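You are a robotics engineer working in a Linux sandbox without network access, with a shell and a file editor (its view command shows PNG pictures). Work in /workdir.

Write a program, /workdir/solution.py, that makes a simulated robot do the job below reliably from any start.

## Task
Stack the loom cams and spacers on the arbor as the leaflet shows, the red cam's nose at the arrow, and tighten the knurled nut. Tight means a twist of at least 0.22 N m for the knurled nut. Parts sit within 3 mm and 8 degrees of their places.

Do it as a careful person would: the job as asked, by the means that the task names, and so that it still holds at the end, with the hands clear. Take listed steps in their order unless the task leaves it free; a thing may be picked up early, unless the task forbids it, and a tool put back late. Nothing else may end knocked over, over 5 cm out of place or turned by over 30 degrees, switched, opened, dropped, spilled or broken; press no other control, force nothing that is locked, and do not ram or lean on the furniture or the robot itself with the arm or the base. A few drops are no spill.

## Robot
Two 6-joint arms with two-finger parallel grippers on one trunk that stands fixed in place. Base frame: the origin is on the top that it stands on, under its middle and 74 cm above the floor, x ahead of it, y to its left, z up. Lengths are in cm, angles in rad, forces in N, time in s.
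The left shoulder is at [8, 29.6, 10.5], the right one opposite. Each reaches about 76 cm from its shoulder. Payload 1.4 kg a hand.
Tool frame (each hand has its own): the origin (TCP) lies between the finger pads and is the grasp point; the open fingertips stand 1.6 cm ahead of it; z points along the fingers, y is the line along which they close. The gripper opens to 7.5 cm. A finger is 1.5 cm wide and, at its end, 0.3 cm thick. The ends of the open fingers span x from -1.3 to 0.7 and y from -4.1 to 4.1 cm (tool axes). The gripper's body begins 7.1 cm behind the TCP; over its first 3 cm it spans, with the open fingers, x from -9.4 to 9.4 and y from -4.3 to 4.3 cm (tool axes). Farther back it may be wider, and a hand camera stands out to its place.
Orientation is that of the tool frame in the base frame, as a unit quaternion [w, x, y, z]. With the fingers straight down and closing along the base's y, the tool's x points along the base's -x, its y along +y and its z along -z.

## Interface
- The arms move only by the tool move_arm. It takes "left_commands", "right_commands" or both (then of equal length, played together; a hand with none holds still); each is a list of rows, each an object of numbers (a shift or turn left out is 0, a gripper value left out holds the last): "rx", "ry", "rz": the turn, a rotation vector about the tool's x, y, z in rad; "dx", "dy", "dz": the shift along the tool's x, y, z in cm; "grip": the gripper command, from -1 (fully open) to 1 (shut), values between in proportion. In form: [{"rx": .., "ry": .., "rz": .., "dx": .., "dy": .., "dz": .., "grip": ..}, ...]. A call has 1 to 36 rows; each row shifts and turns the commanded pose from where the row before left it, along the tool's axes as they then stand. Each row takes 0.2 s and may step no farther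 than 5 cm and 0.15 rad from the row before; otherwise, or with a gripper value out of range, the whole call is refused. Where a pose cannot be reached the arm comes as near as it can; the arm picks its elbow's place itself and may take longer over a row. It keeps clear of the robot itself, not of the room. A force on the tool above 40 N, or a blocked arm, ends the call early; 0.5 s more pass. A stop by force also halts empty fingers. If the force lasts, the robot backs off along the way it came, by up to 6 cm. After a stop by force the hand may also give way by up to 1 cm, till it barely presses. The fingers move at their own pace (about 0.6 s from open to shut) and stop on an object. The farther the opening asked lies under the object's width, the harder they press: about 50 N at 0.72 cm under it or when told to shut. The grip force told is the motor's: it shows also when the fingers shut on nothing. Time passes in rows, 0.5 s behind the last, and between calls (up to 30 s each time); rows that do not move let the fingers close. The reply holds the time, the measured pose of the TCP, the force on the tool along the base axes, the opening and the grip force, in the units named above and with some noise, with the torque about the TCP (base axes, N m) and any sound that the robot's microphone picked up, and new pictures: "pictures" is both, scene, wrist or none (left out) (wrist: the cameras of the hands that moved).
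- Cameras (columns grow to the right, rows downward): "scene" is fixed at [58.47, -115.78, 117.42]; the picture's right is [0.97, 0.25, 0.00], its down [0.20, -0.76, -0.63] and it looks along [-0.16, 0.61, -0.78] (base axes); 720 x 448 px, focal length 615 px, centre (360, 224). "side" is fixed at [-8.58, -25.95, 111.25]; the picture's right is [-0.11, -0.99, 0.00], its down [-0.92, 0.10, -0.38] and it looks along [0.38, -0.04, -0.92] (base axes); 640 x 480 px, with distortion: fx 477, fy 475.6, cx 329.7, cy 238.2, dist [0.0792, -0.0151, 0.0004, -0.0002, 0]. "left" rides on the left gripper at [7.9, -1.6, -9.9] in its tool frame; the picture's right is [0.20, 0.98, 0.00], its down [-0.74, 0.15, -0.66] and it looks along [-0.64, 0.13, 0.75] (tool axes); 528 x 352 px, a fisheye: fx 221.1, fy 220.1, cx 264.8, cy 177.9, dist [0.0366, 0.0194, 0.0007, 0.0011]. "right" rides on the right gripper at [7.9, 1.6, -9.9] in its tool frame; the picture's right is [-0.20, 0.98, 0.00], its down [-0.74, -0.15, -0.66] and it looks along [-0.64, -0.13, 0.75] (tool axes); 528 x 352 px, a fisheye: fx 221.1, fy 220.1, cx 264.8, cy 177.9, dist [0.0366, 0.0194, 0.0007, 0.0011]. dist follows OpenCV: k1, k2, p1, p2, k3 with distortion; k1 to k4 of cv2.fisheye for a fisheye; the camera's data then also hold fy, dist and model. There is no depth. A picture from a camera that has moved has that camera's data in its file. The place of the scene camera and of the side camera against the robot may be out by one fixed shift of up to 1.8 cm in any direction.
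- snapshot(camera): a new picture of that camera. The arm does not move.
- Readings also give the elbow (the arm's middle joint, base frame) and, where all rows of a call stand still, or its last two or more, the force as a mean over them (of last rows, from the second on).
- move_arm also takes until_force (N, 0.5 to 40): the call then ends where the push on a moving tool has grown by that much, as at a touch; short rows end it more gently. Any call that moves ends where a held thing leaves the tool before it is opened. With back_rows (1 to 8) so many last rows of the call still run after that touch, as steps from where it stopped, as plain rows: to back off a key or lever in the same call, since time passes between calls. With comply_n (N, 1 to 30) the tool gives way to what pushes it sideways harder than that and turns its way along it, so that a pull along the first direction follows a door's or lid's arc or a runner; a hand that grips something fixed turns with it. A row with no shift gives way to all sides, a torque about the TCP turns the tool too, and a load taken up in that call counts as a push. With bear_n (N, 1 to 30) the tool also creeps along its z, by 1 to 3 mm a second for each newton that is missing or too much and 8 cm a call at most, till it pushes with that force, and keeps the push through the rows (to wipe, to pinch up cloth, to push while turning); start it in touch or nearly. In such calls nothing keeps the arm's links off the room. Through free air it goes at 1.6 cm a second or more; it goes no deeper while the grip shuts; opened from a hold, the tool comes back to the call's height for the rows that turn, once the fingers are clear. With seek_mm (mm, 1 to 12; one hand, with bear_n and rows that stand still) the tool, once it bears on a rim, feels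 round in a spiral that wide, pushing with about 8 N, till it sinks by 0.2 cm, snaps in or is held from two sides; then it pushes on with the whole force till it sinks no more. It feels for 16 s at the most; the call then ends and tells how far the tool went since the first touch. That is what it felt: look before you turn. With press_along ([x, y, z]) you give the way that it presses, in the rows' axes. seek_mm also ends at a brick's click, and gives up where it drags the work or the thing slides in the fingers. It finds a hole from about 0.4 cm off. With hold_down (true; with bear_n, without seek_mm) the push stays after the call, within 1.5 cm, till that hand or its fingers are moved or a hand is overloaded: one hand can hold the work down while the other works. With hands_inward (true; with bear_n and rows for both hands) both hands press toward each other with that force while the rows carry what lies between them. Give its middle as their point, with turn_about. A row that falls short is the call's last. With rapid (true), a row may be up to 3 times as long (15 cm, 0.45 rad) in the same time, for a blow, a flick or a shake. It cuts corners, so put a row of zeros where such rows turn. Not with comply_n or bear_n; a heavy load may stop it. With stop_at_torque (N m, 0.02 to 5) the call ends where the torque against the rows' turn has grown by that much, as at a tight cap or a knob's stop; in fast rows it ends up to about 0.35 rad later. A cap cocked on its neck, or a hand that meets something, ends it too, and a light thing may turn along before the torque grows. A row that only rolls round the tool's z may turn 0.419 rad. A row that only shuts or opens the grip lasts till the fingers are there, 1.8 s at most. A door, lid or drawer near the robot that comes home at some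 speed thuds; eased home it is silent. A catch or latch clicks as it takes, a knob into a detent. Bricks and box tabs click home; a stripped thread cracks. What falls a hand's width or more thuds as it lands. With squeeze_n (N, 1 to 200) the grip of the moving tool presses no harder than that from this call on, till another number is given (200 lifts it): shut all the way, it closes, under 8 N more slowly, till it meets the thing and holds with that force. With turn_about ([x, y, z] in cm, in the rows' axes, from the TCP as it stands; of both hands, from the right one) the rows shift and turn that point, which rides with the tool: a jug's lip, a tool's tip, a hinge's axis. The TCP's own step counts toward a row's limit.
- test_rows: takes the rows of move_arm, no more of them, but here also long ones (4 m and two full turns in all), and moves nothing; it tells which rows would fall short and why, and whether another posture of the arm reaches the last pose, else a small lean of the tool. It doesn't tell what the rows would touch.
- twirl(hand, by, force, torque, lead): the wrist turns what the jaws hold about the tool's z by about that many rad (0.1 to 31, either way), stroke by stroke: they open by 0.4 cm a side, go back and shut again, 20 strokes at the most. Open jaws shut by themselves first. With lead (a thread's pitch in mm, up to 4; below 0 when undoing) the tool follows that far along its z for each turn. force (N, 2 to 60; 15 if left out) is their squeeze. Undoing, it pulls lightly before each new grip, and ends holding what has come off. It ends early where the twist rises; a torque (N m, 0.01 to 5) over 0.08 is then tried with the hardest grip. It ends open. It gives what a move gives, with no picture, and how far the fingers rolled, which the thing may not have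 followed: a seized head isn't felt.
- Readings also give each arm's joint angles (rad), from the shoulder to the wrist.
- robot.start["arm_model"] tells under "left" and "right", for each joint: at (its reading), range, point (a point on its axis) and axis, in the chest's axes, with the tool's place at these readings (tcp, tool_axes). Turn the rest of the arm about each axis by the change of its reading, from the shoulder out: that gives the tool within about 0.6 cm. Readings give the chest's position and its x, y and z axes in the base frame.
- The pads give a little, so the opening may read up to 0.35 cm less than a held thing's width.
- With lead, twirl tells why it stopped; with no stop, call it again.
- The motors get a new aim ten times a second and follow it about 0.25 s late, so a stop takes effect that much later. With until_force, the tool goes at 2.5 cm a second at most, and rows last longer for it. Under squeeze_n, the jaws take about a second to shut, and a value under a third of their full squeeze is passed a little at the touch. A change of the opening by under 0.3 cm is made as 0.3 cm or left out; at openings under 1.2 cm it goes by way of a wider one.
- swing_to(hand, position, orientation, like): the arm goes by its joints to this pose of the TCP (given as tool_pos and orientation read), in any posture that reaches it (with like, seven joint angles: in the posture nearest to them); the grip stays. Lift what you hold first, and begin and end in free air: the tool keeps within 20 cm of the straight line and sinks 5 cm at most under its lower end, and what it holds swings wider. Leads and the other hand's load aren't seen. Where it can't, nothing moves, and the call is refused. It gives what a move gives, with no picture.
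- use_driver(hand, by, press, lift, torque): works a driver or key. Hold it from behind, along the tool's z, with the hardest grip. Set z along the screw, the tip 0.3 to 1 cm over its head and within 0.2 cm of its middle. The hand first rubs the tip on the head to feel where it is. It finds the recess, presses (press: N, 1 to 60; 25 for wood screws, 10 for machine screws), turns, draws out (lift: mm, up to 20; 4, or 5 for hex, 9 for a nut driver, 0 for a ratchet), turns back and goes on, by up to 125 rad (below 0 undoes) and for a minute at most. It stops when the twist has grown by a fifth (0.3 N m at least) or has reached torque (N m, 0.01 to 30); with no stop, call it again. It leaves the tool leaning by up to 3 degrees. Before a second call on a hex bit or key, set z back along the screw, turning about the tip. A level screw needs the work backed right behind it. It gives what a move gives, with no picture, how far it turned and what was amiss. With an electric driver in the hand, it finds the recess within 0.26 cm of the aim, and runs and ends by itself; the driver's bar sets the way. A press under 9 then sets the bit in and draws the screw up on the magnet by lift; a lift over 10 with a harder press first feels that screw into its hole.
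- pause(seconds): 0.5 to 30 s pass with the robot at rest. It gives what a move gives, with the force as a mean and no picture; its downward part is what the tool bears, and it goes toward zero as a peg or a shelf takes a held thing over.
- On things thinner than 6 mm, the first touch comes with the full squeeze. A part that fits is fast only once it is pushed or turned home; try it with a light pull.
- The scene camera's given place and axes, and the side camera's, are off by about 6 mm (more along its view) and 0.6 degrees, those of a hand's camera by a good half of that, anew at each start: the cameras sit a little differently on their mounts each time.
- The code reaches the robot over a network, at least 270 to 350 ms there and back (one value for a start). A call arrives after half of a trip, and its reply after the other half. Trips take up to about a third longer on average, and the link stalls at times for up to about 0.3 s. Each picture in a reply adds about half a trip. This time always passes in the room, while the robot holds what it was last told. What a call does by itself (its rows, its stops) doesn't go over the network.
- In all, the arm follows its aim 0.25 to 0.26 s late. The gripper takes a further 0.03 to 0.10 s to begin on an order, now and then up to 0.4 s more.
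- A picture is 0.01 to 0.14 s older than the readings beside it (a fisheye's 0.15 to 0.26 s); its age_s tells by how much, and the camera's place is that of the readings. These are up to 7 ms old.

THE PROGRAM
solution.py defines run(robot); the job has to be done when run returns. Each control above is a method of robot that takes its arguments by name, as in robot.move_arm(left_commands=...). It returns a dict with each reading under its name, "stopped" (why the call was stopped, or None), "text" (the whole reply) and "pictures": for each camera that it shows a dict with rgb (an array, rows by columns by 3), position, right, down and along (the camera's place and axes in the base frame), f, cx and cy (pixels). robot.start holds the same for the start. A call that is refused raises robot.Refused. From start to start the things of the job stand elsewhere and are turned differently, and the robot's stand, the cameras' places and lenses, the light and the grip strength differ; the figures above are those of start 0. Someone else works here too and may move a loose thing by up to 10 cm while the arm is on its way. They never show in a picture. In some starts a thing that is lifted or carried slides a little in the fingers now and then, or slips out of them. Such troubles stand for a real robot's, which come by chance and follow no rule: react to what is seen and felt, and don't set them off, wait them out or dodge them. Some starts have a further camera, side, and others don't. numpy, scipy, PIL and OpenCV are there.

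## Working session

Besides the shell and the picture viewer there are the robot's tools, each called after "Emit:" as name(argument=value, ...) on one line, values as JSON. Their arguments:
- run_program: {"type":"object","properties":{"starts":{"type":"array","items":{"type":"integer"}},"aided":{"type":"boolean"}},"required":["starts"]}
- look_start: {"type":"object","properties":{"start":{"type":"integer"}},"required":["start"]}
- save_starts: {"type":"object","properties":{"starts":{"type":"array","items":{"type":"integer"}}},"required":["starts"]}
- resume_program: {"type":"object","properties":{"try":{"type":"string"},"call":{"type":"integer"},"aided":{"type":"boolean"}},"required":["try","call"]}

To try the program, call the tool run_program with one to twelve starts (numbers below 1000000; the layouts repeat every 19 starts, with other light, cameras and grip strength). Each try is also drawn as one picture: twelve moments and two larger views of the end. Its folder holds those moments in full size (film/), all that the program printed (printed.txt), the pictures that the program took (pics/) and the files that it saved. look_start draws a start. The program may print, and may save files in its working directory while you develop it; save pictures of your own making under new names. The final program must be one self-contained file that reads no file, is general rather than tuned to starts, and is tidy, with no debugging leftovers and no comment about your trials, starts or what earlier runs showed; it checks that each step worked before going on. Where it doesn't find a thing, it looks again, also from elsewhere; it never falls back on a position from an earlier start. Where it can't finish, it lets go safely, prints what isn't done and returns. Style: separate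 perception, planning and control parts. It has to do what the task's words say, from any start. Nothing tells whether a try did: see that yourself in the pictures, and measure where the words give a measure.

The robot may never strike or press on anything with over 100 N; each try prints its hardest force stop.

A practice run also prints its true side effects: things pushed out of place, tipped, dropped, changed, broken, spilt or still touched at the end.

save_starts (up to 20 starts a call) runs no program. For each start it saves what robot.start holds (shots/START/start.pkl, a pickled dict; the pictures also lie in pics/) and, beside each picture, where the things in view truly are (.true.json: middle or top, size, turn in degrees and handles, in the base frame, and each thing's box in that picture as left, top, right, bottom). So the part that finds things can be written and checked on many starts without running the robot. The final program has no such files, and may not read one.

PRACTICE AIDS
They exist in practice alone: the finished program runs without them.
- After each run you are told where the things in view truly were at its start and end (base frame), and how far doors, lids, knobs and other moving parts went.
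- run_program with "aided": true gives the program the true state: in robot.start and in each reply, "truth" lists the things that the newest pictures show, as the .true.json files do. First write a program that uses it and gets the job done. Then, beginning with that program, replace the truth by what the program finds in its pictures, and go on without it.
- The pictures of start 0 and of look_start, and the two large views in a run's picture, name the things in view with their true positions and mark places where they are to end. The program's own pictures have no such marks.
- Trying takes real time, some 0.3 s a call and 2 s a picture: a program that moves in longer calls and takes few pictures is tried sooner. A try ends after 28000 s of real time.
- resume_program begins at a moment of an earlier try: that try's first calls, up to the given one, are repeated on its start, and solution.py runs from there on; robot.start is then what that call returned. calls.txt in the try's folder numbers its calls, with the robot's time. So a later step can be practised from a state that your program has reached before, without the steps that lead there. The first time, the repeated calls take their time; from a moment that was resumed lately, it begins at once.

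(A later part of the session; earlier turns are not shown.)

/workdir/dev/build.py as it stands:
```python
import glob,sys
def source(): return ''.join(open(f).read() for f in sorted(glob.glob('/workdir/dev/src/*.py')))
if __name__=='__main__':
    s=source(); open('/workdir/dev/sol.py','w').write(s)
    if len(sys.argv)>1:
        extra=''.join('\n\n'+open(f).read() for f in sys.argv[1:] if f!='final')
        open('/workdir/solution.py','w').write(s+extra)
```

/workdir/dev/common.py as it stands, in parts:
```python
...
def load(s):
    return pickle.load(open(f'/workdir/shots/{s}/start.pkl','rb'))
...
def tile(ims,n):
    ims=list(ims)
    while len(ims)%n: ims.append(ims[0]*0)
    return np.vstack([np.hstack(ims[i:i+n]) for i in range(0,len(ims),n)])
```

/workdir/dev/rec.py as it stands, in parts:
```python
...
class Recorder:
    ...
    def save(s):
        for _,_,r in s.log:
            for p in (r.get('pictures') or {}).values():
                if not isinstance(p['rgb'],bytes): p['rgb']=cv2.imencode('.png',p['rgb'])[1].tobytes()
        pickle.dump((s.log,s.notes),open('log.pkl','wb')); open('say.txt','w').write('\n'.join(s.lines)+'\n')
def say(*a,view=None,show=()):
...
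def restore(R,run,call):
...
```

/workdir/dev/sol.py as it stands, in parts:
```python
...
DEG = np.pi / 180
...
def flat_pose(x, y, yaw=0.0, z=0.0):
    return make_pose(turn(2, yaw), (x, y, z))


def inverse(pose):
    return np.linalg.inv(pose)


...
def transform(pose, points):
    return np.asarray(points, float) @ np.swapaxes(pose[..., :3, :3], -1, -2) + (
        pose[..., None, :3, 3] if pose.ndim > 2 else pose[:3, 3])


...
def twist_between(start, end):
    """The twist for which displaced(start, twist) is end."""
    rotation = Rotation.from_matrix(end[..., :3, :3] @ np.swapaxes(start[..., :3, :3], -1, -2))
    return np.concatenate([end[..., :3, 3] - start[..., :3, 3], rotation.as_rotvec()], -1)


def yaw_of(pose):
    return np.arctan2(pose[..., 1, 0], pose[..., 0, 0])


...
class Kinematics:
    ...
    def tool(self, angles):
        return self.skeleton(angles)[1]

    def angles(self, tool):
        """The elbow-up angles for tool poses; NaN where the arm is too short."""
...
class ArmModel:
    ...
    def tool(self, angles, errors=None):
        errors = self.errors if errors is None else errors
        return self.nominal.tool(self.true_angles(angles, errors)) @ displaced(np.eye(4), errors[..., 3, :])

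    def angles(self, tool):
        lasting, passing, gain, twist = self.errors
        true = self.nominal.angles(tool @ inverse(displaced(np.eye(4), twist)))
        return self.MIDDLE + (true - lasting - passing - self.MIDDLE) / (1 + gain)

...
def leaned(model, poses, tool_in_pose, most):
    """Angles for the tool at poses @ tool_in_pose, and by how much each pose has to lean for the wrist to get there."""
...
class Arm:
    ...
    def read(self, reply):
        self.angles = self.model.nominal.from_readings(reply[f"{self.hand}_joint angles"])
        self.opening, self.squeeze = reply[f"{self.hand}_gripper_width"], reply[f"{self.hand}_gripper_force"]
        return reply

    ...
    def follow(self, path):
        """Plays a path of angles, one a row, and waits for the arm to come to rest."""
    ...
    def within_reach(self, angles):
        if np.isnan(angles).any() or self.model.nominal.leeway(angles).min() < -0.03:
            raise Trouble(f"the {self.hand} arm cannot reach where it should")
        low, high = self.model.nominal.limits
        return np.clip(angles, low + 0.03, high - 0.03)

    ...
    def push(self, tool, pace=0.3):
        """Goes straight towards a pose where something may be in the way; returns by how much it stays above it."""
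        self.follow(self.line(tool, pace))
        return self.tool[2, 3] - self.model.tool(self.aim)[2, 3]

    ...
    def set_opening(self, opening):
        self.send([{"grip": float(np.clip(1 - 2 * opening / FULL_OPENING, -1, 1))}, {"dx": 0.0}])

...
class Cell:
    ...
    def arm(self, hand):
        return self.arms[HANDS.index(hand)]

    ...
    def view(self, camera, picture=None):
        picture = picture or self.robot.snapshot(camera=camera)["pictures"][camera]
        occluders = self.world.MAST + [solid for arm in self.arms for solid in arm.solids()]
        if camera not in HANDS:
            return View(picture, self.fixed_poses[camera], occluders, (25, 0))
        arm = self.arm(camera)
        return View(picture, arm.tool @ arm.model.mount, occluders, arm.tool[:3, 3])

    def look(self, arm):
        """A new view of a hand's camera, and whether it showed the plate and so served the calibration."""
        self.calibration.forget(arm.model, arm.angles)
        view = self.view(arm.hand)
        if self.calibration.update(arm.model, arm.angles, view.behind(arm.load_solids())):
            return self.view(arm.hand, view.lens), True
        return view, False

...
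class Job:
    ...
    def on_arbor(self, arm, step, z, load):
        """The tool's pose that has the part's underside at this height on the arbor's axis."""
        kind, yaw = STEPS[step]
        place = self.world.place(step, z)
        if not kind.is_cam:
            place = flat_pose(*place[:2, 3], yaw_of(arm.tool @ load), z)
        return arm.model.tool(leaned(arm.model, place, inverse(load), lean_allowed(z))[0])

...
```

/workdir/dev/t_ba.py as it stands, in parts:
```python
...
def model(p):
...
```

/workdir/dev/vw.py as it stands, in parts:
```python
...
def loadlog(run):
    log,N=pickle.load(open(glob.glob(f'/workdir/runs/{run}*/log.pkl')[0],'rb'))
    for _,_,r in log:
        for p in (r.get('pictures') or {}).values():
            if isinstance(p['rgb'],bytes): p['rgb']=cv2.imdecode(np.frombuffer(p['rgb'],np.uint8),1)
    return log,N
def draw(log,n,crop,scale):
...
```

Emit:
run_program(starts=[13,8,15,0], aided=true)

```text
start 13: the program ran to its end; ended at 562 s after 275 calls; force stops 0; side effects: wj spacer is still touched; picture: runs/013_start13/film.png
truly, at the start (base frame, cm): loom cam middle [47.8, 27.1, 0.6], turned -5.0 degrees; cam spacer middle [29.9, 32.4, 0.6], turned 68.0 degrees; loom cam middle [18.1, 1.5, 0.6], turned 168.0 degrees; cam spacer middle [56.1, 36.5, 0.6], turned 153.0 degrees; loom cam middle [33.2, 50.7, 0.6], turned 125.0 degrees; cam spacer middle [17.0, 32.4, 0.6], turned 152.0 degrees; loom cam middle [40.2, 15.0, 0.6], turned 24.0 degrees; thrust collar middle [-0.5, 13.8, 0.5], turned -28.0 degrees; knurled nut middle [18.8, -12.8, 0.9], turned -132.0 degrees; cam leaflet middle [54.5, 3.4, 13.3], turned -131.0 degrees
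truly, at the end (base frame, cm): loom cam middle [31.6, 21.9, 3.6], turned -136.0 degrees; cam spacer middle [32.4, 22.8, 7.2], turned 40.0 degrees; loom cam middle [33.2, 21.9, 6.0], turned -45.0 degrees; cam spacer middle [32.5, 22.7, 12.6], turned 140.0 degrees; loom cam middle [33.2, 23.6, 8.4], turned 45.0 degrees; cam spacer middle [32.4, 22.8, 4.8], turned -154.0 degrees; loom cam middle [40.2, 15.0, 0.6], turned 24.0 degrees; thrust collar middle [-0.5, 13.8, 0.5], turned -28.0 degrees; knurled nut middle [18.8, -12.8, 0.9], turned -132.0 degrees; cam leaflet middle [54.5, 3.4, 13.3], turned -131.0 degrees
1 the spacer is not where it was seen
5 the spacer is not where it was seen
5 the spacer is not where it was seen
5 the spacer catches on the arbor
raise Trouble(f"the {arm.load.kind.name} catches on the arbor")
<run_path>.Trouble: the spacer catches on the arbor

During handling of the above exception, another exception occurred:

Traceback (most recent call last):
  File "solution.py", line 1541, in run
    say('TROUBLE',e); print(len(J.world.stack),e); J.recover()
                                                   ~~~~~~~~~^^
  File "solution.py", line 1461, in recover
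    raise Trouble("still holding")
<run_path>.Trouble: still holding

275 t562 TROUBLE the spacer catches on the arbor

start 8: the program ran to its end; ended at 1010 s after 413 calls; force stops 0; side effects: wj cam nut is still touched; picture: runs/013_start8/film.png
truly, at the start (base frame, cm): loom cam middle [34.0, 39.2, 0.6], turned -105.0 degrees; cam spacer middle [24.4, 33.6, 0.6], turned -119.0 degrees; loom cam middle [8.5, -13.4, 0.6], turned 7.0 degrees; cam spacer middle [37.7, 53.6, 0.6], turned -133.0 degrees; loom cam middle [12.9, 50.1, 0.6], turned -63.0 degrees; cam spacer middle [22.7, 7.2, 0.6], turned -135.0 degrees; loom cam middle [42.1, 9.4, 0.6], turned 129.0 degrees; thrust collar middle [37.6, -10.2, 0.5], turned 153.0 degrees; knurled nut middle [28.9, -14.9, 0.9], turned -61.0 degrees; cam leaflet middle [59.9, 24.6, 13.3], turned -93.0 degrees
truly, at the end (base frame, cm): loom cam middle [26.8, 17.8, 3.6], turned -90.0 degrees; cam spacer middle [26.7, 19.0, 7.2], turned -70.0 degrees; loom cam middle [28.0, 19.0, 6.0], turned 0.0 degrees; cam spacer middle [26.7, 19.0, 9.6], turned 157.0 degrees; loom cam middle [26.8, 20.2, 8.4], turned 90.0 degrees; loom cam middle [25.6, 19.0, 10.8], turned -180.0 degrees; thrust collar middle [26.7, 19.0, 11.9], turned -62.0 degrees; knurled nut middle [26.7, 18.8, 15.6], turned -175.0 degrees; cam leaflet middle [59.9, 24.6, 13.3], turned -93.0 degrees
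8 the right arm stopped short: stopped in row 11 (right hand): the held thing left the tool; the commanded pose is now the measured one
413 t1009 nut ready

start 15: the program ran to its end; ended at 826 s after 385 calls; force stops 0; side effects: wj cam nut is still touched; picture: runs/013_start15/film.png
truly, at the start (base frame, cm): loom cam middle [37.2, 20.5, 0.6], turned -113.0 degrees; cam spacer middle [18.7, 11.8, 0.6], turned -71.0 degrees; loom cam middle [20.7, -14.0, 0.6], turned -15.0 degrees; cam spacer middle [42.0, 29.6, 0.6], turned -169.0 degrees; loom cam middle [25.2, 31.1, 0.6], turned -73.0 degrees; cam spacer middle [11.7, 2.6, 0.6], turned -112.0 degrees; loom cam middle [42.0, -3.5, 0.6], turned -130.0 degrees; thrust collar middle [30.8, -28.1, 0.5], turned -40.0 degrees; knurled nut middle [36.0, -16.3, 0.9], turned -144.0 degrees; cam leaflet middle [59.1, 12.5, 13.3], turned -87.0 degrees
truly, at the end (base frame, cm): loom cam middle [26.8, 7.8, 3.6], turned -90.0 degrees; cam spacer middle [26.8, 9.1, 4.8], turned 174.0 degrees; loom cam middle [28.0, 9.0, 6.0], turned 0.0 degrees; cam spacer middle [26.8, 9.0, 9.6], turned -176.0 degrees; loom cam middle [26.8, 10.2, 8.4], turned 90.0 degrees; cam spacer middle [26.8, 9.1, 7.2], turned 56.0 degrees; loom cam middle [25.6, 9.0, 10.8], turned -179.0 degrees; thrust collar middle [26.7, 9.0, 11.9], turned -162.0 degrees; knurled nut middle [26.8, 8.9, 15.7], turned -78.0 degrees; cam leaflet middle [59.1, 12.5, 13.3], turned -87.0 degrees
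385 t826 nut ready

start 0: the program ran to its end; ended at 844 s after 373 calls; force stops 0; side effects: wj cam nut is still touched; picture: runs/013_start0/film.png
truly, at the start (base frame, cm): loom cam middle [31.9, -8.1, 0.6], turned 159.0 degrees; cam spacer middle [14.4, -23.7, 0.6], turned -11.0 degrees; loom cam middle [41.2, -61.2, 0.6], turned -150.0 degrees; cam spacer middle [30.6, 6.9, 0.6], turned 32.0 degrees; loom cam middle [15.4, -8.0, 0.6], turned -93.0 degrees; cam spacer middle [27.5, -41.7, 0.6], turned -22.0 degrees; loom cam middle [52.4, -32.3, 0.6], turned 149.0 degrees; thrust collar middle [67.6, -38.6, 0.5], turned -156.0 degrees; knurled nut middle [62.8, -45.4, 0.9], turned 67.0 degrees; cam leaflet middle [61.1, -5.9, 13.3], turned -41.0 degrees
truly, at the end (base frame, cm): loom cam middle [34.6, -25.0, 3.6], turned -45.0 degrees; loom cam middle [34.6, -23.3, 6.0], turned 45.0 degrees; cam spacer middle [33.8, -24.2, 7.2], turned -29.0 degrees; loom cam middle [32.9, -23.3, 8.4], turned 135.0 degrees; cam spacer middle [33.9, -24.1, 4.8], turned -148.0 degrees; loom cam middle [32.9, -25.0, 10.8], turned -135.0 degrees; thrust collar middle [33.7, -24.2, 11.9], turned -59.0 degrees; knurled nut middle [33.6, -24.3, 15.3], turned 164.0 degrees; cam leaflet middle [61.1, -5.9, 13.3], turned -41.0 degrees; fabric microscope focus knob middle [72.6, 28.5, 28.0], turned to 0.9 degrees (shut 0.0, open 280.0)
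truly, parts that move: fabric microscope focus knob turns from 0 (shut) to 280 (open) degrees: 0.9 at the start, 0.9 to 0.9 on the way, 0.9 at the end
373 t844 nut ready
```

```bash
cd /workdir && grep -h placed runs/013_*/say.txt | awk '{printf "%s/%s ", $4,$5} END{print ""}'; grep -n -B3 TROUBLE runs/013_start13/say.txt | cut -c1-150; tail -16 runs/013_start13/say.txt | cut -c1-150; python dev/vw.py -c 45 013_start13 "sight spacer" 265 268 271
```

```text
0.98/0.76 0.72/0.77 1.00/0.79 0.59/0.71 0.97/0.82 0.76/0.81 1.00/0.90 0.69/0.94 0.93/0.79 0.61/0.73 1.00/0.81 0.58/0.73 0.98/0.85 0.97/0.82 0.47/0.77 0.98/0.81 0.32/0.73 0.95/0.90 0.63/0.83 1.00/0.89 0.87/1.00 1.00/0.81 0.57/0.71 1.00/0.79 0.34/0.73 0.87/0.85 0.59/0.79 0.97/0.94 0.85/1.00 
28-67 t193 sight spacer 0.54 1.00 [-0.02  0.08 -0.28  0.22  0.23 -0.  ] -0.06
29-67 t193 miss 0 [-0.13  0.06 -0.24]
30-69 t195 sight spacer 0.46 1.00 [-0.02  0.   -0.04  0.25  0.27 -0.  ] -0.10
31:69 t195 TROUBLE the spacer is not where it was seen
--
129-224 t484 sight spacer 0.71 1.00 [ 0.01 -0.06  0.18  0.27  0.28 -0.  ] 0.22
130-224 t484 miss 1.80 [ 0.06 -0.06  0.09]
131-226 t487 sight spacer 0.37 1.00 [-0.16  0.14 -0.2   0.03  0.19  0.  ] 0.02
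132:226 t487 TROUBLE the spacer is not where it was seen
--
137-240 t508 sight spacer 0.52 1.00 [-0.03  0.06 -0.03  0.15  0.44 -0.  ] 0.09
138-240 t508 miss 0 [-0.12  0.04 -0.28]
139-242 t510 sight spacer 0.46 1.00 [-0.22  0.29 -0.35  0.16 -0.02  0.  ] -0.26
140:242 t510 TROUBLE the spacer is not where it was seen
--
160-273 t559 down 11.00 0.61
161-274 t560 down 11.00 0.62
162-275 t562 down 11.00 0.62
163:275 t562 TROUBLE the spacer catches on the arbor
258 t533 miss 0 [-0.11 -0.05 -0.  ]
259 t535 grip 3.29 59.60
261 t537 load 0.62 True [-0.05  0.01  0.06  0.74  0.72 -0.  ] [-26.47   6.83   3.    -2.39   1.52 133.66]
263 t545 load 0.71 True [-0.04  0.   -0.02  0.53  0.48 -0.  ] [ -0.15  -0.47  16.26   1.21   3.24 120.46]
266 t549 load 0.71 True [-0.    0.01 -0.05  0.74  0.51 -0.  ] [  0.38   0.12  14.51  -0.02   0.63 119.89]
266 t549 centre 14.45 [ 0.19  0.35 -0.06 -0.5  -0.14  0.  ] lean 0.52
269 t552 load 0.67 True [ 0.02  0.01  0.05  0.52  0.94 -0.  ] [ -0.08   0.05  14.56  -0.22   1.12 119.95]
269 t552 centre 14.45 [-0.1  -0.02 -0.11 -0.85 -0.4   0.  ] lean 0.94
269 t552 lowest 9.00 9.00
270 t555 down 13.20 0.28
272 t556 load 0.74 True [-0.01 -0.    0.02  0.3   0.69  0.  ] [  0.05   0.04  12.58  -0.21   0.78 119.86]
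272 t556 centre 12.60 [ 0.01  0.06  0.02 -0.58 -0.33  0.  ] lean 0.67
273 t559 down 11.00 0.61
274 t560 down 11.00 0.62
275 t562 down 11.00 0.62
275 t562 TROUBLE the spacer catches on the arbor
23
```

View /workdir/v/a.png

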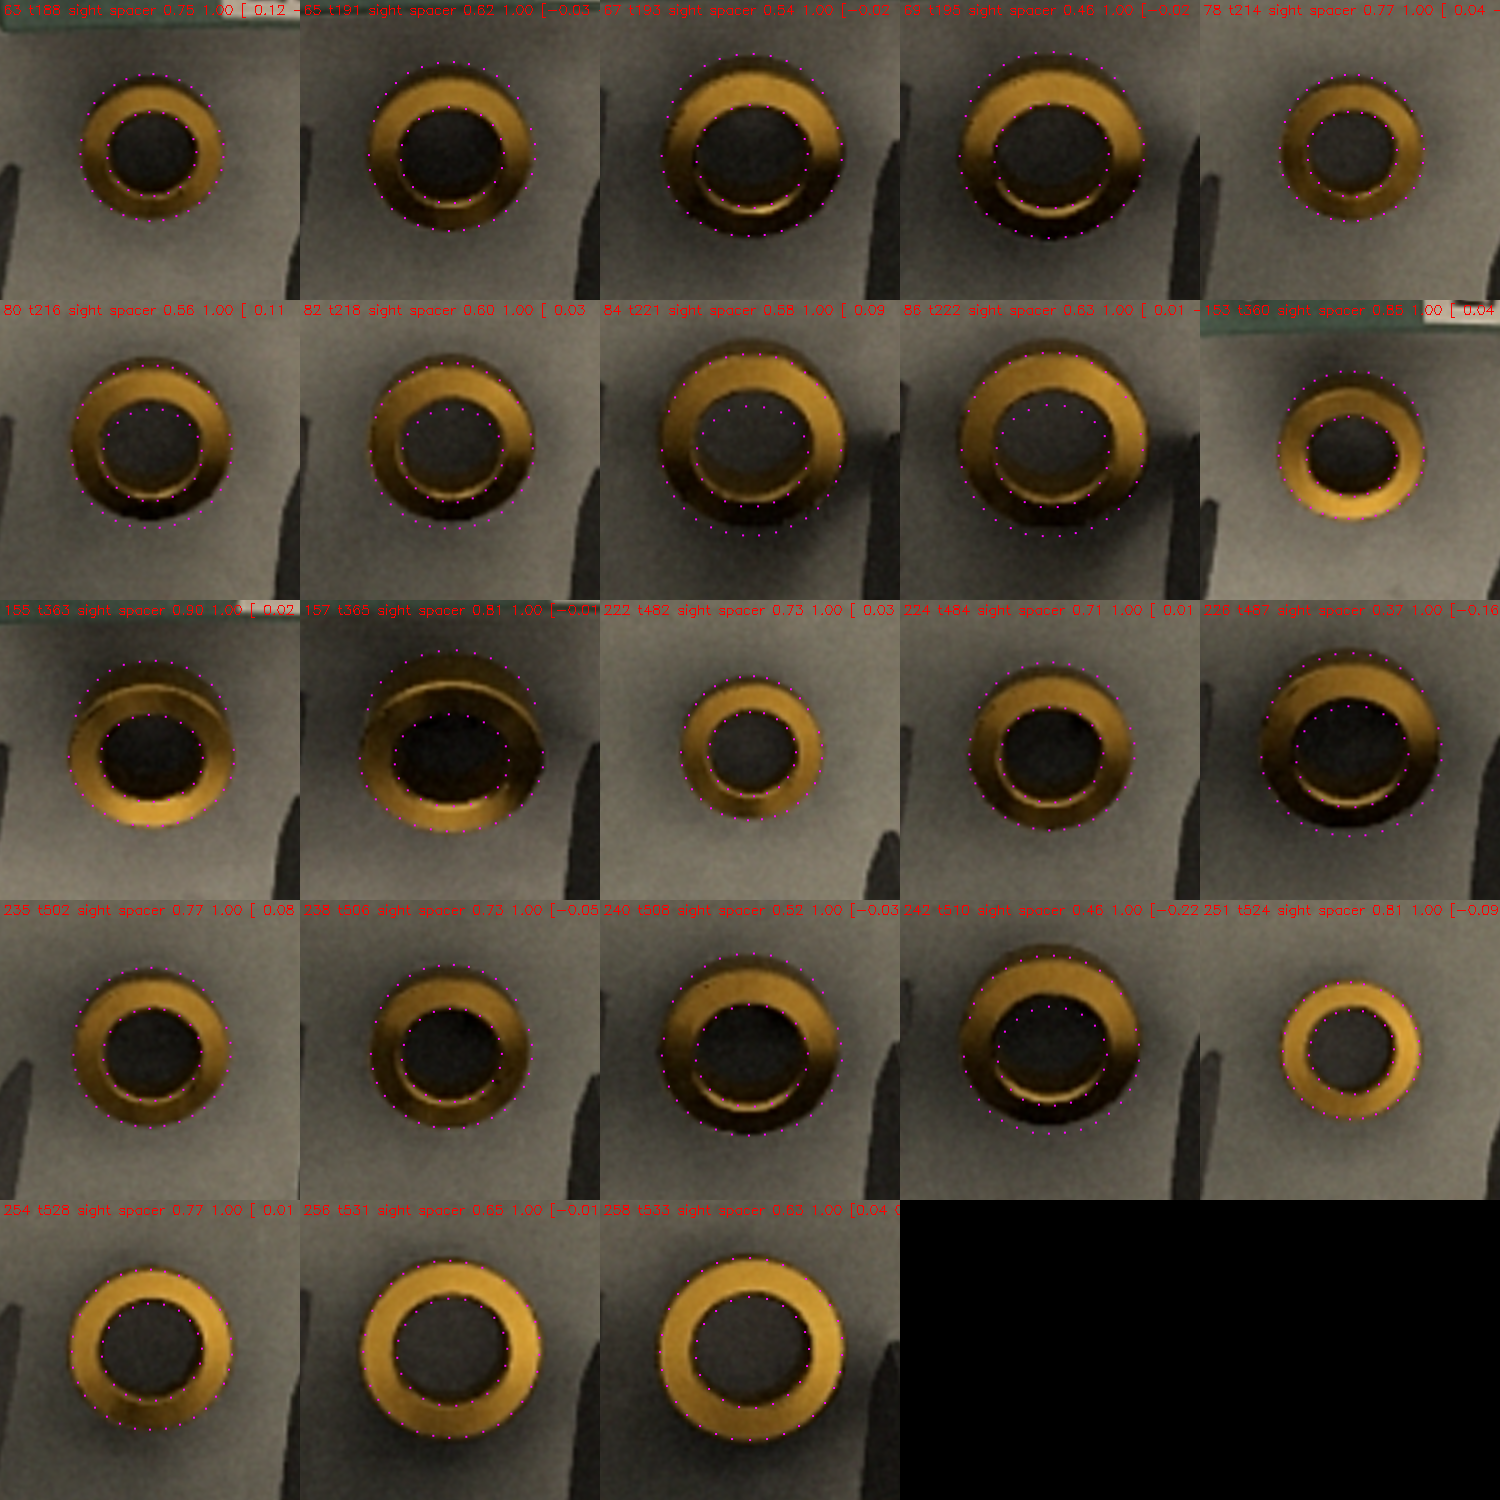

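```bash
cd /workdir && cat > dev/t_ring.py <<'EOF'
import sys,glob; sys.path.insert(0,'/workdir/dev')
from vw import *
KN=['red','yellow','green','blue','spacer','thrust','knurled']
def collect(runs):
    out=[]
    for run in runs:
        log,N=loadlog(run); kind=None
        for line in open(glob.glob(f'/workdir/runs/{run}*/say.txt')[0]): pass
        plans={int(l.split()[0]):l.split()[3] for l in open(glob.glob(f'/workdir/runs/{run}*/say.txt')[0]) if ' plan ' in l}
        for n in N:
            if n[1]=='view':
                ks=[k for k in plans if k<=n[0]]
                if ks: out.append((run,plans[max(ks)],n[2].split()[2],log,n))
    return out
if __name__=='__main__':
    D=collect(['013_start13','013_start8','013_start15','013_start0']); rng=np.random.default_rng(1); ims=[]
    for kind,what,c in (('spacer','load',6),('spacer','placed',6),('thrust','sight',3),('thrust','load',3),('knurled','sight',6),('knurled','load',6)):
        L=[d for d in D if d[1]==kind and d[2]==what]
        for i in np.linspace(0,len(L)-1,c).astype(int): ims.append(cv2.resize(draw(L[i][3],L[i][4],45,3),(250,250),interpolation=cv2.INTER_AREA))
    cv2.imwrite('v/a.png',tile(ims,6))
EOF
python dev/t_ring.py
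```

```text
(no output)
```

View /workdir/v/a.png

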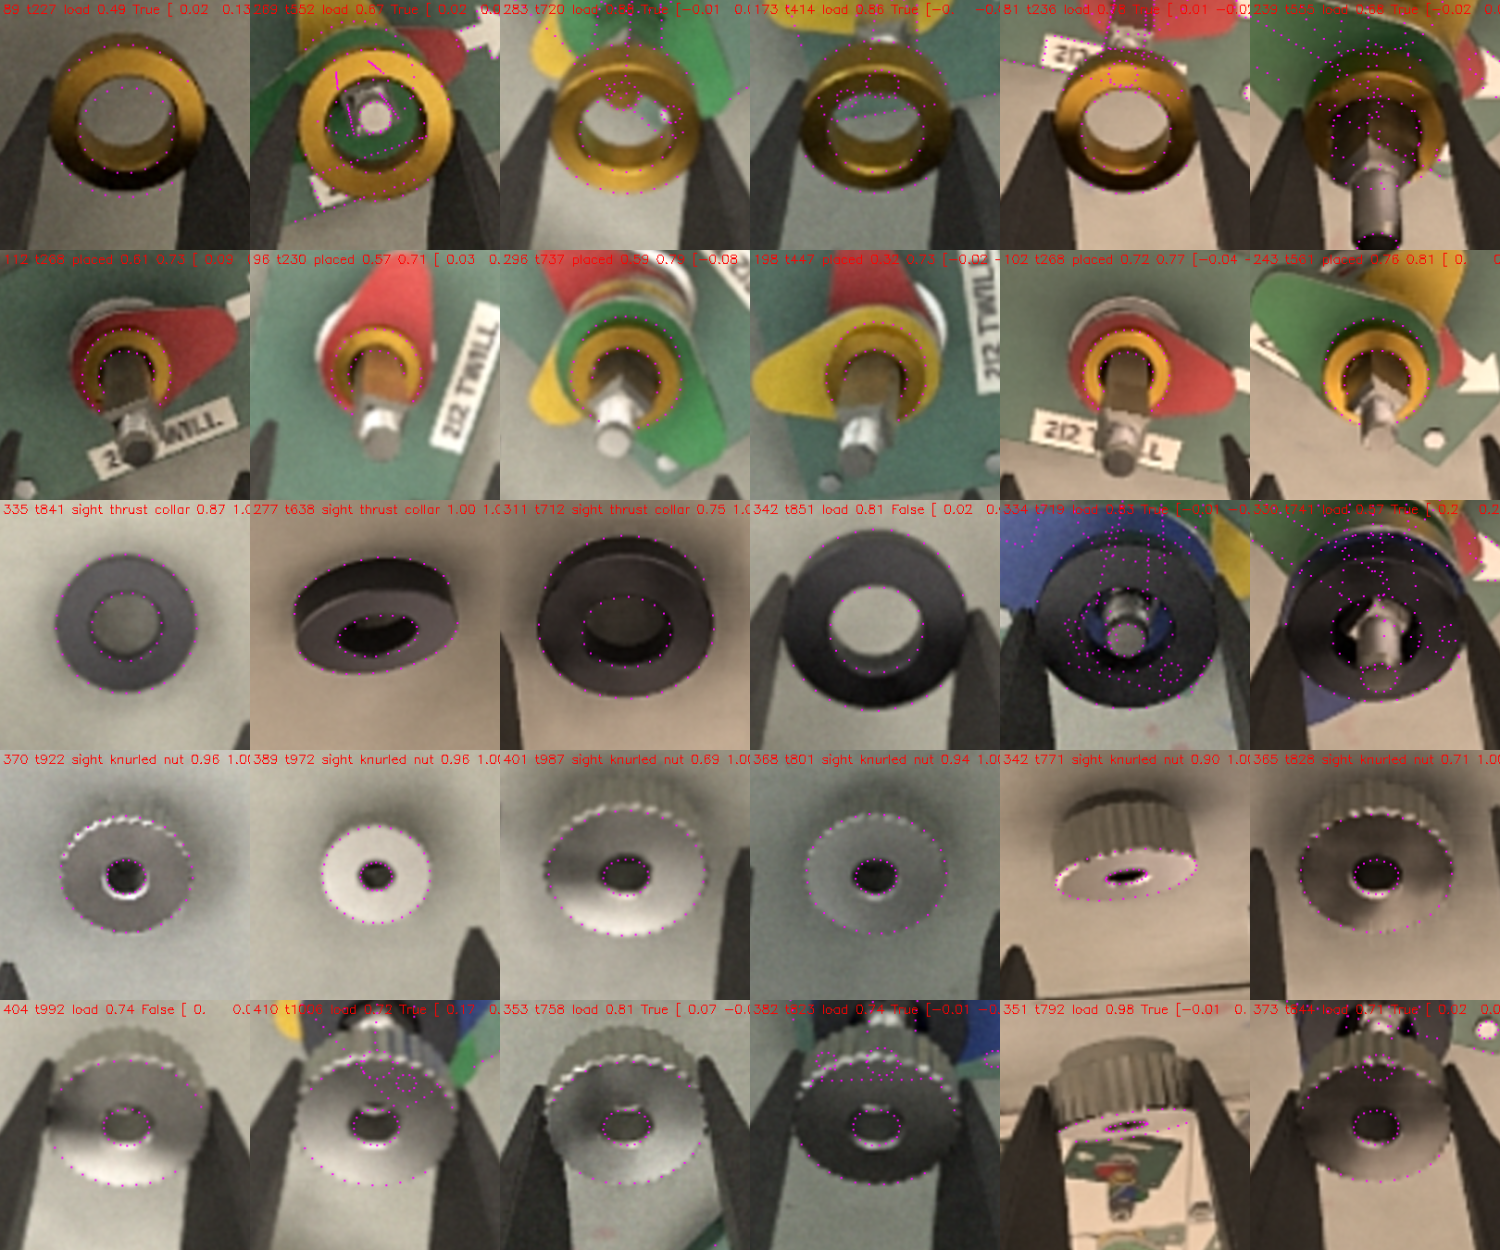

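```bash
cd /workdir && cat > dev/e4.py <<'EOF'
def run(robot):
    R=Recorder(robot); J=restore(R,'013_start13',273); arm=J.cell.arms[0]; step=5
    z=lambda:(arm.tool@arm.load.pose)[2,3]
    print('z',z())
    for a in (.2,-.2,.2,0):
        part=arm.model.tool(arm.aim)@arm.load.pose
        arm.follow(arm.line(part@flat_pose(0,0,a)@inverse(arm.load.pose))); print(a,z(),R.log[-1][2]['left_force'])
EOF
python dev/build.py dev/rec.py dev/e4.py
```

```text
(no output)
```

Emit:
resume_program(try="013_start13", call=273, aided=true)

```text
start 13: the program ran to its end; ended at 566 s after 4 calls; force stops 0; side effects: wj spacer is still touched; picture: runs/014_start13/film.png
truly, at the start (base frame, cm): loom cam middle [47.8, 27.1, 0.6], turned -5.0 degrees; cam spacer middle [29.9, 32.4, 0.6], turned 68.0 degrees; loom cam middle [18.1, 1.5, 0.6], turned 168.0 degrees; cam spacer middle [56.1, 36.5, 0.6], turned 153.0 degrees; loom cam middle [33.2, 50.7, 0.6], turned 125.0 degrees; cam spacer middle [17.0, 32.4, 0.6], turned 152.0 degrees; loom cam middle [40.2, 15.0, 0.6], turned 24.0 degrees; thrust collar middle [-0.5, 13.8, 0.5], turned -28.0 degrees; knurled nut middle [18.8, -12.8, 0.9], turned -132.0 degrees; cam leaflet middle [54.5, 3.4, 13.3], turned -131.0 degrees
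truly, at the end (base frame, cm): loom cam middle [31.6, 21.9, 3.6], turned -136.0 degrees; cam spacer middle [32.4, 22.8, 7.2], turned 40.0 degrees; loom cam middle [33.2, 21.9, 6.0], turned -45.0 degrees; cam spacer middle [32.4, 22.7, 12.0], turned 151.0 degrees; loom cam middle [33.2, 23.6, 8.4], turned 45.0 degrees; cam spacer middle [32.4, 22.8, 4.8], turned -154.0 degrees; loom cam middle [40.2, 15.0, 0.6], turned 24.0 degrees; thrust collar middle [-0.5, 13.8, 0.5], turned -28.0 degrees; knurled nut middle [18.8, -12.8, 0.9], turned -132.0 degrees; cam leaflet middle [54.5, 3.4, 13.3], turned -131.0 degrees
z 11.62007585842817
0.2 11.17741790419605 [0.8, 2.3, 0.6]
-0.2 10.678951354374936 [-2.4, -1.2, -2.2]
0.2 11.159464482475888 [1.6, 2.4, 0.9]
0 11.098807862996381 [2.9, 1.6, 1.1]
```

```bash
cd /workdir && tail -12 runs/013_start15/say.txt | cut -c1-160; cat > dev/e4.py <<'EOF'
def run(robot):
    R=Recorder(robot); J=restore(R,'013_start15',385); arm=[a for a in J.cell.arms if a.load][0]; step=8; h=arm.hand
    def st(tag):
        r=[r for _,_,r in R.log if h+'_force' in r][-1]; print(tag,twist_between(J.world.plate,arm.tool@arm.load.pose)[:3],(arm.angles/DEG).round(),r[h+'_force'],r[h+'_ft_torque'],arm.opening,arm.squeeze)
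    def truth():
        v=J.cell.view(h); print('   true',[(t['centre'],t['yaw']) for t in v.lens.get('truth',R.log[-1][2]['truth']) if 'nut' in t['name']])
    print(arm.load.pose[:3,3],J.world.plate[:2,3])
    for z in (14.0,13.7,13.4):
        arm.push(J.on_arbor(arm,8,z,arm.load.pose)); st(z); truth()
    for i in range(2):
        r=arm.read(R.twirl(hand=h,by=6.0,lead=1.5,torque=0.3)); print(r['stopped'],[l for l in r['text'].split('\n') if not l.startswith(('left','right','chest','t:'))],[k for k in r if not k.startswith(('left','right'))]); st('tw'); truth()
    R.save()
EOF
python dev/build.py dev/rec.py dev/e4.py
```

```text
372 t806 sight knurled nut 0.69 1.00 [ 0.23  0.05 -0.02 -0.36  0.1   0.  ] -0.05
372 t806 miss 0 [ 0.3   0.12 -0.08]
374 t808 sight knurled nut 0.77 1.00 [ 0.05  0.03 -0.07 -0.42  0.07  0.  ] -0.12
374 t808 miss 0 [0.25 0.02 0.05]
375 t810 grip 3.44 51.80
377 t813 load 0.71 True [-0.03  0.04  0.02  0.03  0.19 -0.  ] [15.96 -4.6   3.3   0.28  2.42 90.4 ]
379 t819 load 0.70 True [-0.   -0.02 -0.   -0.53  0.08 -0.  ] [ -0.13  -0.26  16.24  -2.72 -10.81 119.53]
382 t823 load 0.74 True [-0.01 -0.03  0.02 -0.35  0.04 -0.  ] [ -0.02   0.05  14.78  -1.47  -5.59 120.06]
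382 t823 centre 14.45 [-0.05 -0.02 -0.33  0.72  0.53  0.06] lean 4.78
385 t826 load 0.75 True [-0.01 -0.03  0.02 -0.24  0.12 -0.  ] [ -0.03   0.05  14.6   -1.32  -5.17 120.22]
385 t826 centre 14.45 [-0.05 -0.03 -0.15  0.44  0.3   0.05] lean 4.41
385 t826 nut ready
```

Emit:
resume_program(try="013_start15", call=385, aided=true)

```text
start 15: the program ran to its end; ended at 908 s after 10 calls; force stops 0; side effects: none; picture: runs/015_start15/film.png
truly, at the start (base frame, cm): loom cam middle [37.2, 20.5, 0.6], turned -113.0 degrees; cam spacer middle [18.7, 11.8, 0.6], turned -71.0 degrees; loom cam middle [20.7, -14.0, 0.6], turned -15.0 degrees; cam spacer middle [42.0, 29.6, 0.6], turned -169.0 degrees; loom cam middle [25.2, 31.1, 0.6], turned -73.0 degrees; cam spacer middle [11.7, 2.6, 0.6], turned -112.0 degrees; loom cam middle [42.0, -3.5, 0.6], turned -130.0 degrees; thrust collar middle [30.8, -28.1, 0.5], turned -40.0 degrees; knurled nut middle [36.0, -16.3, 0.9], turned -144.0 degrees; cam leaflet middle [59.1, 12.5, 13.3], turned -87.0 degrees
truly, at the end (base frame, cm): loom cam middle [26.8, 7.8, 3.6], turned -90.0 degrees; cam spacer middle [26.8, 9.1, 4.8], turned 174.0 degrees; loom cam middle [28.0, 9.0, 6.0], turned 0.0 degrees; cam spacer middle [26.8, 9.0, 9.6], turned -177.0 degrees; loom cam middle [26.8, 10.2, 8.4], turned 90.0 degrees; cam spacer middle [26.8, 9.1, 7.2], turned 56.0 degrees; loom cam middle [25.6, 9.1, 10.8], turned 177.0 degrees; thrust collar middle [26.8, 9.0, 11.9], turned -165.0 degrees; knurled nut middle [26.8, 9.0, 14.1], turned 64.0 degrees; cam leaflet middle [59.1, 12.5, 13.3], turned -87.0 degrees
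[-0.1   0.    1.64] [28.45  8.95]
14.0 [-0.03  0.07 13.92] [ -36.    1.   82.   98.   -0. -111.] [0.8, 0.8, 0.9] [0.0, 0.06, -0.06] 3.44 52.0
   true [([26.7, 8.9, 15.0], -78.0)]
13.7 [-0.01  0.03 13.67] [ -36.    2.   82.   98.   -0. -111.] [0.2, 0.2, 0.9] [0.02, 0.03, -0.07] 3.44 51.8
   true [([26.7, 8.9, 14.8], -78.0)]
13.4 [ 0.03  0.09 13.37] [ -36.    3.   82.   99.   -0. -112.] [-2.3, 2.2, -4.7] [-0.06, -0.01, -0.03] 3.44 52.2
   true [([26.8, 9.0, 14.5], -78.0)]
the twist at the wrist rose to the torque asked for ['fingers rolled: 4.084', 'strokes: 4', 'stopped: the twist at the wrist rose to the torque asked for'] ['stopped', 'text', 't', 'chest position', 'chest axes', 'fingers rolled', 'strokes', 'truth', 'pictures']
tw [-0.22  0.02  9.1 ] [-41.  14.  77.  91.   0. -15.] [0.5, -0.1, 1.2] [0.01, 0.01, -0.05] 7.52 0.0
   true [([26.8, 9.0, 14.1], 64.0)]
the twist at the wrist rose to the torque asked for ['fingers rolled: 0.017', 'strokes: 2', 'stopped: the twist at the wrist rose to the torque asked for'] ['stopped', 'text', 't', 'chest position', 'chest axes', 'fingers rolled', 'strokes', 'truth', 'pictures']
tw [ 0.04 -0.11  9.08] [-42.  14.  77.  90.   0.  -9.] [0.5, -0.8, -0.1] [0.0, 0.0, -0.03] 7.12 0.1
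   true [([26.8, 9.0, 14.1], 64.0)]
```

View /workdir/runs/015_start15/film.png

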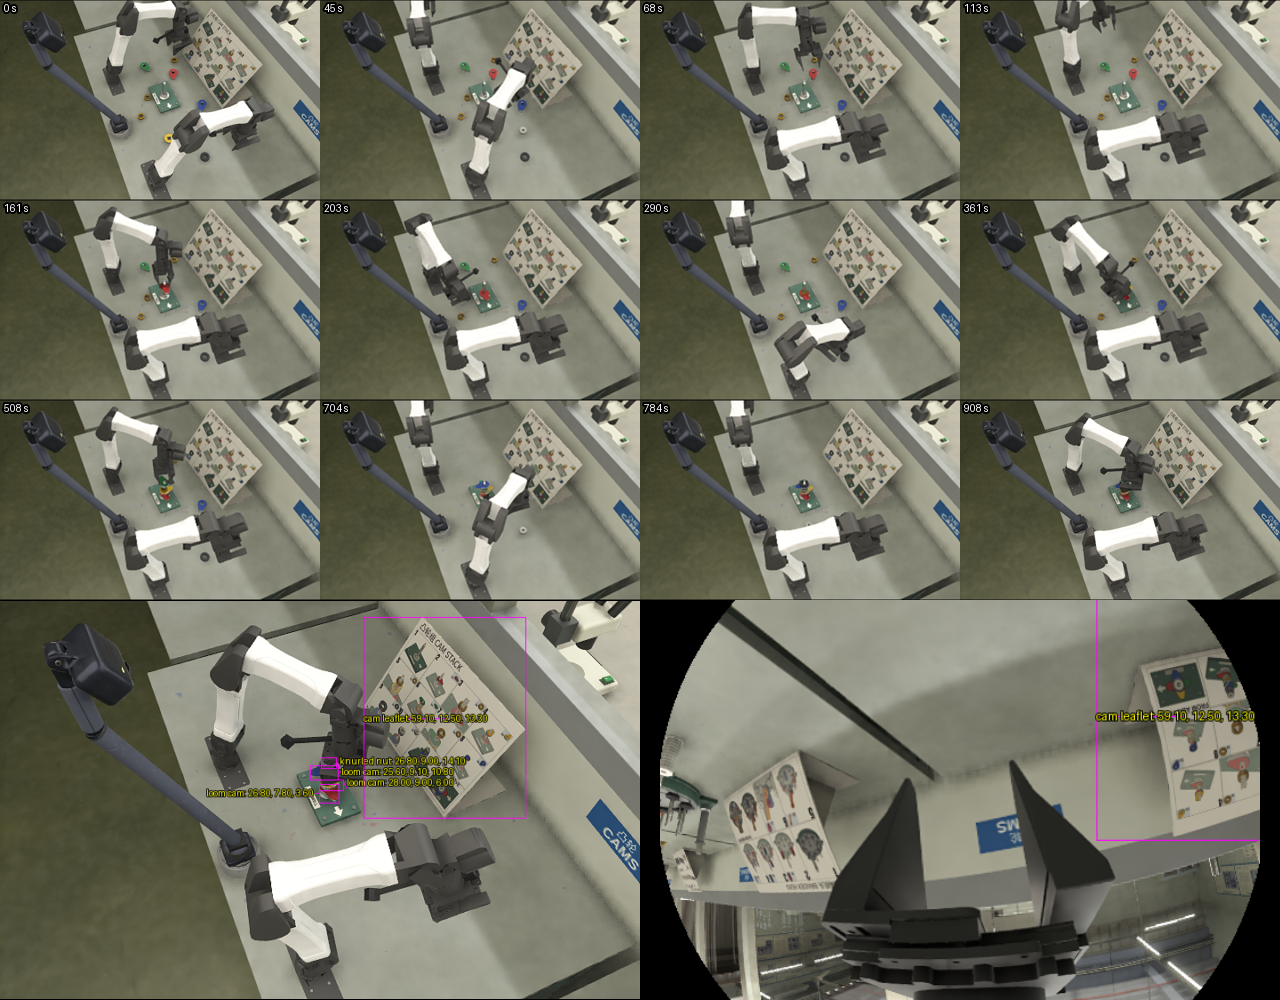

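```bash
cd /workdir && cat runs/015_start15/calls.txt | tail -12; ls runs/015_start15/film runs/015_start15/pics | tail -30; python - <<'EOF'
import sys; sys.path.insert(0,'/workdir/dev')
from vw import *
log,N=loadlog('015_')
for n,k,r in log[1:]:
    if 'left_force' in r: print(n,r['t'],r['left_tool_pos'],r['left_orientation'],r['left_joint angles'])
print(log[7][2]['text'])
EOF
```

```text
384 825.6 s move_arm
385 826.0 s snapshot
386 827.7 s move_arm
387 828.1 s snapshot
388 829.7 s move_arm
389 830.0 s snapshot
390 831.6 s move_arm
391 831.9 s snapshot
392 891.9 s twirl
393 892.2 s snapshot
394 907.4 s twirl
395 907.7 s snapshot
runs/015_start15/film:
00_0s.png
01_45s.png
02_68s.png
03_113s.png
04_161s.png
05_203s.png
06_290s.png
07_361s.png
08_508s.png
09_704s.png
10_784s.png
11_908s.png

runs/015_start15/pics:
437_left.json
437_left.png
439_left.json
439_left.png
441_left.json
441_left.png
443_left.json
443_left.png
446_left.json
446_left.png
448_left.json
448_left.png
move_arm 827.7 [26.94, 9.95, 15.83] [-0.004, -0.612, 0.791, 0.012] [0.621, 0.026, 0.0, 1.665, 1.477, 1.571, 1.939]
move_arm 829.7 [26.99, 9.91, 15.66] [-0.004, -0.613, 0.79, 0.015] [0.623, 0.031, 0.0, 1.669, 1.473, 1.573, 1.943]
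move_arm 831.6 [27.0, 9.95, 15.34] [-0.004, -0.614, 0.789, 0.024] [0.623, 0.047, 0.0, 1.662, 1.482, 1.576, 1.948]
twirl 891.9 [26.68, 10.3, 11.49] [-0.019, 0.229, 0.973, 0.008] [0.719, 0.251, 0.0, 1.59, 1.342, 1.567, 0.257]
twirl 907.4 [26.93, 10.26, 11.45] [-0.014, 0.282, 0.959, 0.002] [0.728, 0.25, 0.0, 1.59, 1.328, 1.564, 0.157]
t: 891.9
left_tool_pos: [26.68, 10.3, 11.49]
left_orientation: [-0.019, 0.229, 0.973, 0.008]
left_force: [0.5, -0.1, 1.2]
left_mean force: [1.03, -0.47, 0.68]
left_ft_torque: [0.01, 0.01, -0.05]
left_gripper_width: 7.52
left_gripper_force: 0.0
left_joint angles: [0.719, 0.251, 0.0, 1.59, 1.342, 1.567, 0.257]
left_elbow: [12.4, 24.4, 36.1]
right_tool_pos: [30.08, -34.65, 22.73]
right_orientation: [0.233, 0.091, 0.968, -0.019]
right_force: [0.9, -0.4, -0.4]
right_mean force: [0.41, -0.01, -0.32]
right_ft_torque: [0.05, -0.02, 0.0]
right_gripper_width: 5.52
right_gripper_force: 0.0
right_joint angles: [-0.197, -0.286, 0.0, 1.677, 1.281, 1.56, -0.009]
right_elbow: [0.58, -28.91, 35.79]
chest position: [0.01, 0.0, 10.5]
chest axes: [[1.0, 0.0, 0.0], [0.0, 1.0, 0.0], [0.0, 0.0, 1.0]]
fingers rolled: 4.084
strokes: 4
stopped: the twist at the wrist rose to the torque asked for
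```

```bash
cd /workdir && cat > dev/e4.py <<'EOF'
def run(robot):
    R=Recorder(robot); J=restore(R,'013_start15',385); arm=[a for a in J.cell.arms if a.load][0]; step=8; h=arm.hand; W=J.world
    def st(tag):
        r=[r for _,_,r in R.log if h+'_force' in r][-1]; J.cell.look(arm); T=[(t['centre'][2],t['yaw']) for t in R.log[-1][2]['truth'] if 'nut' in t['name']]
        print(tag,transform(inverse(W.plate),transform(arm.tool,(0,0,1.6))),round(arm.angles[5],3),round(arm.angles[5]-arm.aim[5],3),r[h+'_force'],r[h+'_ft_torque'][2],arm.opening,arm.squeeze,T,r['stopped'] or '')
    for z in (13.9,13.4):
        arm.push(J.on_arbor(arm,8,z,arm.load.pose)); st(z)
    load=arm.load.pose
    def spin(by,dz,**o):
        part=arm.model.tool(arm.aim)@load; n=int(abs(by)/.1)+1; y=yaw_of(part); z=part[2,3]
        P=np.array([flat_pose(*W.plate[:2,3],y-by*k/n,z+dz*k/n) for k in range(1,n+1)])
        arm.follow(arm.within_reach(leaned(arm.model,P,inverse(load),5*DEG)[0]))
    for i in range(7): spin(.52,-.02); st('s')
    arm.set_opening(4.6); st('open'); spin(-3.6,.3); st('back'); arm.set_opening(0); st('shut')
    for i in range(7): spin(.52,-.02); st('s')
    R.save()
EOF
python dev/build.py dev/rec.py dev/e4.py
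```

```text
(no output)
```

Emit:
resume_program(try="013_start15", call=385, aided=true)

```text
start 15: the program ran to its end; ended at 884 s after 39 calls; force stops 0; side effects: wj cam nut is still touched; picture: runs/016_start15/film.png
truly, at the start (base frame, cm): loom cam middle [37.2, 20.5, 0.6], turned -113.0 degrees; cam spacer middle [18.7, 11.8, 0.6], turned -71.0 degrees; loom cam middle [20.7, -14.0, 0.6], turned -15.0 degrees; cam spacer middle [42.0, 29.6, 0.6], turned -169.0 degrees; loom cam middle [25.2, 31.1, 0.6], turned -73.0 degrees; cam spacer middle [11.7, 2.6, 0.6], turned -112.0 degrees; loom cam middle [42.0, -3.5, 0.6], turned -130.0 degrees; thrust collar middle [30.8, -28.1, 0.5], turned -40.0 degrees; knurled nut middle [36.0, -16.3, 0.9], turned -144.0 degrees; cam leaflet middle [59.1, 12.5, 13.3], turned -87.0 degrees
truly, at the end (base frame, cm): loom cam middle [26.8, 7.8, 3.6], turned -90.0 degrees; loom cam middle [28.0, 9.0, 6.0], turned 0.0 degrees; loom cam middle [26.8, 10.2, 8.4], turned 90.0 degrees; loom cam middle [25.6, 9.0, 10.8], turned -179.0 degrees; thrust collar middle [26.7, 9.0, 11.9], turned -162.0 degrees; knurled nut middle [26.8, 9.0, 14.1], turned -134.0 degrees; cam leaflet middle [59.1, 12.5, 13.3], turned -87.0 degrees
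13.9 [ 0.09 -0.03 13.96] -1.936 0.002 [0.5, 0.7, 0.0] -0.07 3.44 52.2 [(15.0, -78.0)] 
13.4 [ 0.05 -0.   13.44] -1.937 0.002 [-2.7, 3.0, -3.9] -0.04 3.44 52.2 [(14.5, -78.0)] 
s [-0.04 -0.01 13.45] -1.422 -0.009 [-2.6, 2.1, -3.7] -0.01 3.44 51.7 [(14.5, -108.0)] 
s [-0.06  0.09 13.51] -0.922 -0.004 [-2.8, 2.3, -3.4] 0.07 3.44 52.1 [(14.6, -137.0)] 
s [-0.03 -0.01 13.56] -0.452 -0.006 [-1.7, 2.6, -3.6] 0.02 3.44 51.7 [(14.6, -167.0)] 
s [ 0.03  0.05 13.49] 0.007 -0.009 [-2.6, 2.3, -3.7] 0.01 3.44 51.9 [(14.5, 163.0)] 
s [ 0.02  0.08 13.53] 0.468 -0.011 [2.0, -0.8, 0.4] 0.05 3.44 51.8 [(14.6, 134.0)] 
s [ 0.04  0.08 13.42] 0.948 -0.005 [2.9, -2.6, 0.7] 0.06 3.44 52.0 [(14.5, 104.0)] 
s [ 0.01  0.02 13.29] 1.442 -0.01 [2.8, -2.5, 0.6] 0.03 3.44 52.2 [(14.3, 74.0)] 
open [ 0.07  0.04 13.57] 1.454 0.002 [2.1, -2.9, 2.9] 0.05 4.64 0.0 [(14.2, 74.0)] 
back [ 0.18  0.03 13.88] -1.89 0.008 [2.8, -0.4, 1.9] -0.07 4.64 0.1 [(14.2, 74.0)] 
shut [ 0.17 -0.03 13.91] -1.897 0.001 [2.4, 0.5, 0.6] -0.05 3.44 52.2 [(14.2, 74.0)] 
s [ 0.12 -0.09 13.9 ] -1.381 -0.007 [-2.8, 1.4, 0.5] 0.06 3.44 51.9 [(14.2, 44.0)] 
s [ 0.03 -0.15 13.92] -0.89 -0.008 [-3.2, 1.6, -0.8] 0.08 3.44 52.6 [(14.2, 15.0)] 
s [-0.04 -0.11 13.88] -0.417 -0.007 [-1.5, 3.4, -0.3] 0.08 3.44 51.9 [(14.2, -15.0)] 
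s [-0.12 -0.05 13.84] 0.049 -0.003 [-0.7, 3.5, 1.7] 0.09 3.44 52.0 [(14.1, -45.0)] 
s [-0.18  0.02 13.82] 0.511 -0.005 [5.4, -0.4, 4.3] 0.13 3.44 51.7 [(14.1, -74.0)] 
s [-0.19  0.13 13.8 ] 0.984 -0.007 [4.0, -1.3, 3.9] 0.09 3.44 52.0 [(14.1, -104.0)] 
s [-0.15  0.18 13.81] 1.48 -0.01 [2.8, -1.7, 3.9] 0.08 3.44 51.8 [(14.1, -134.0)]
```

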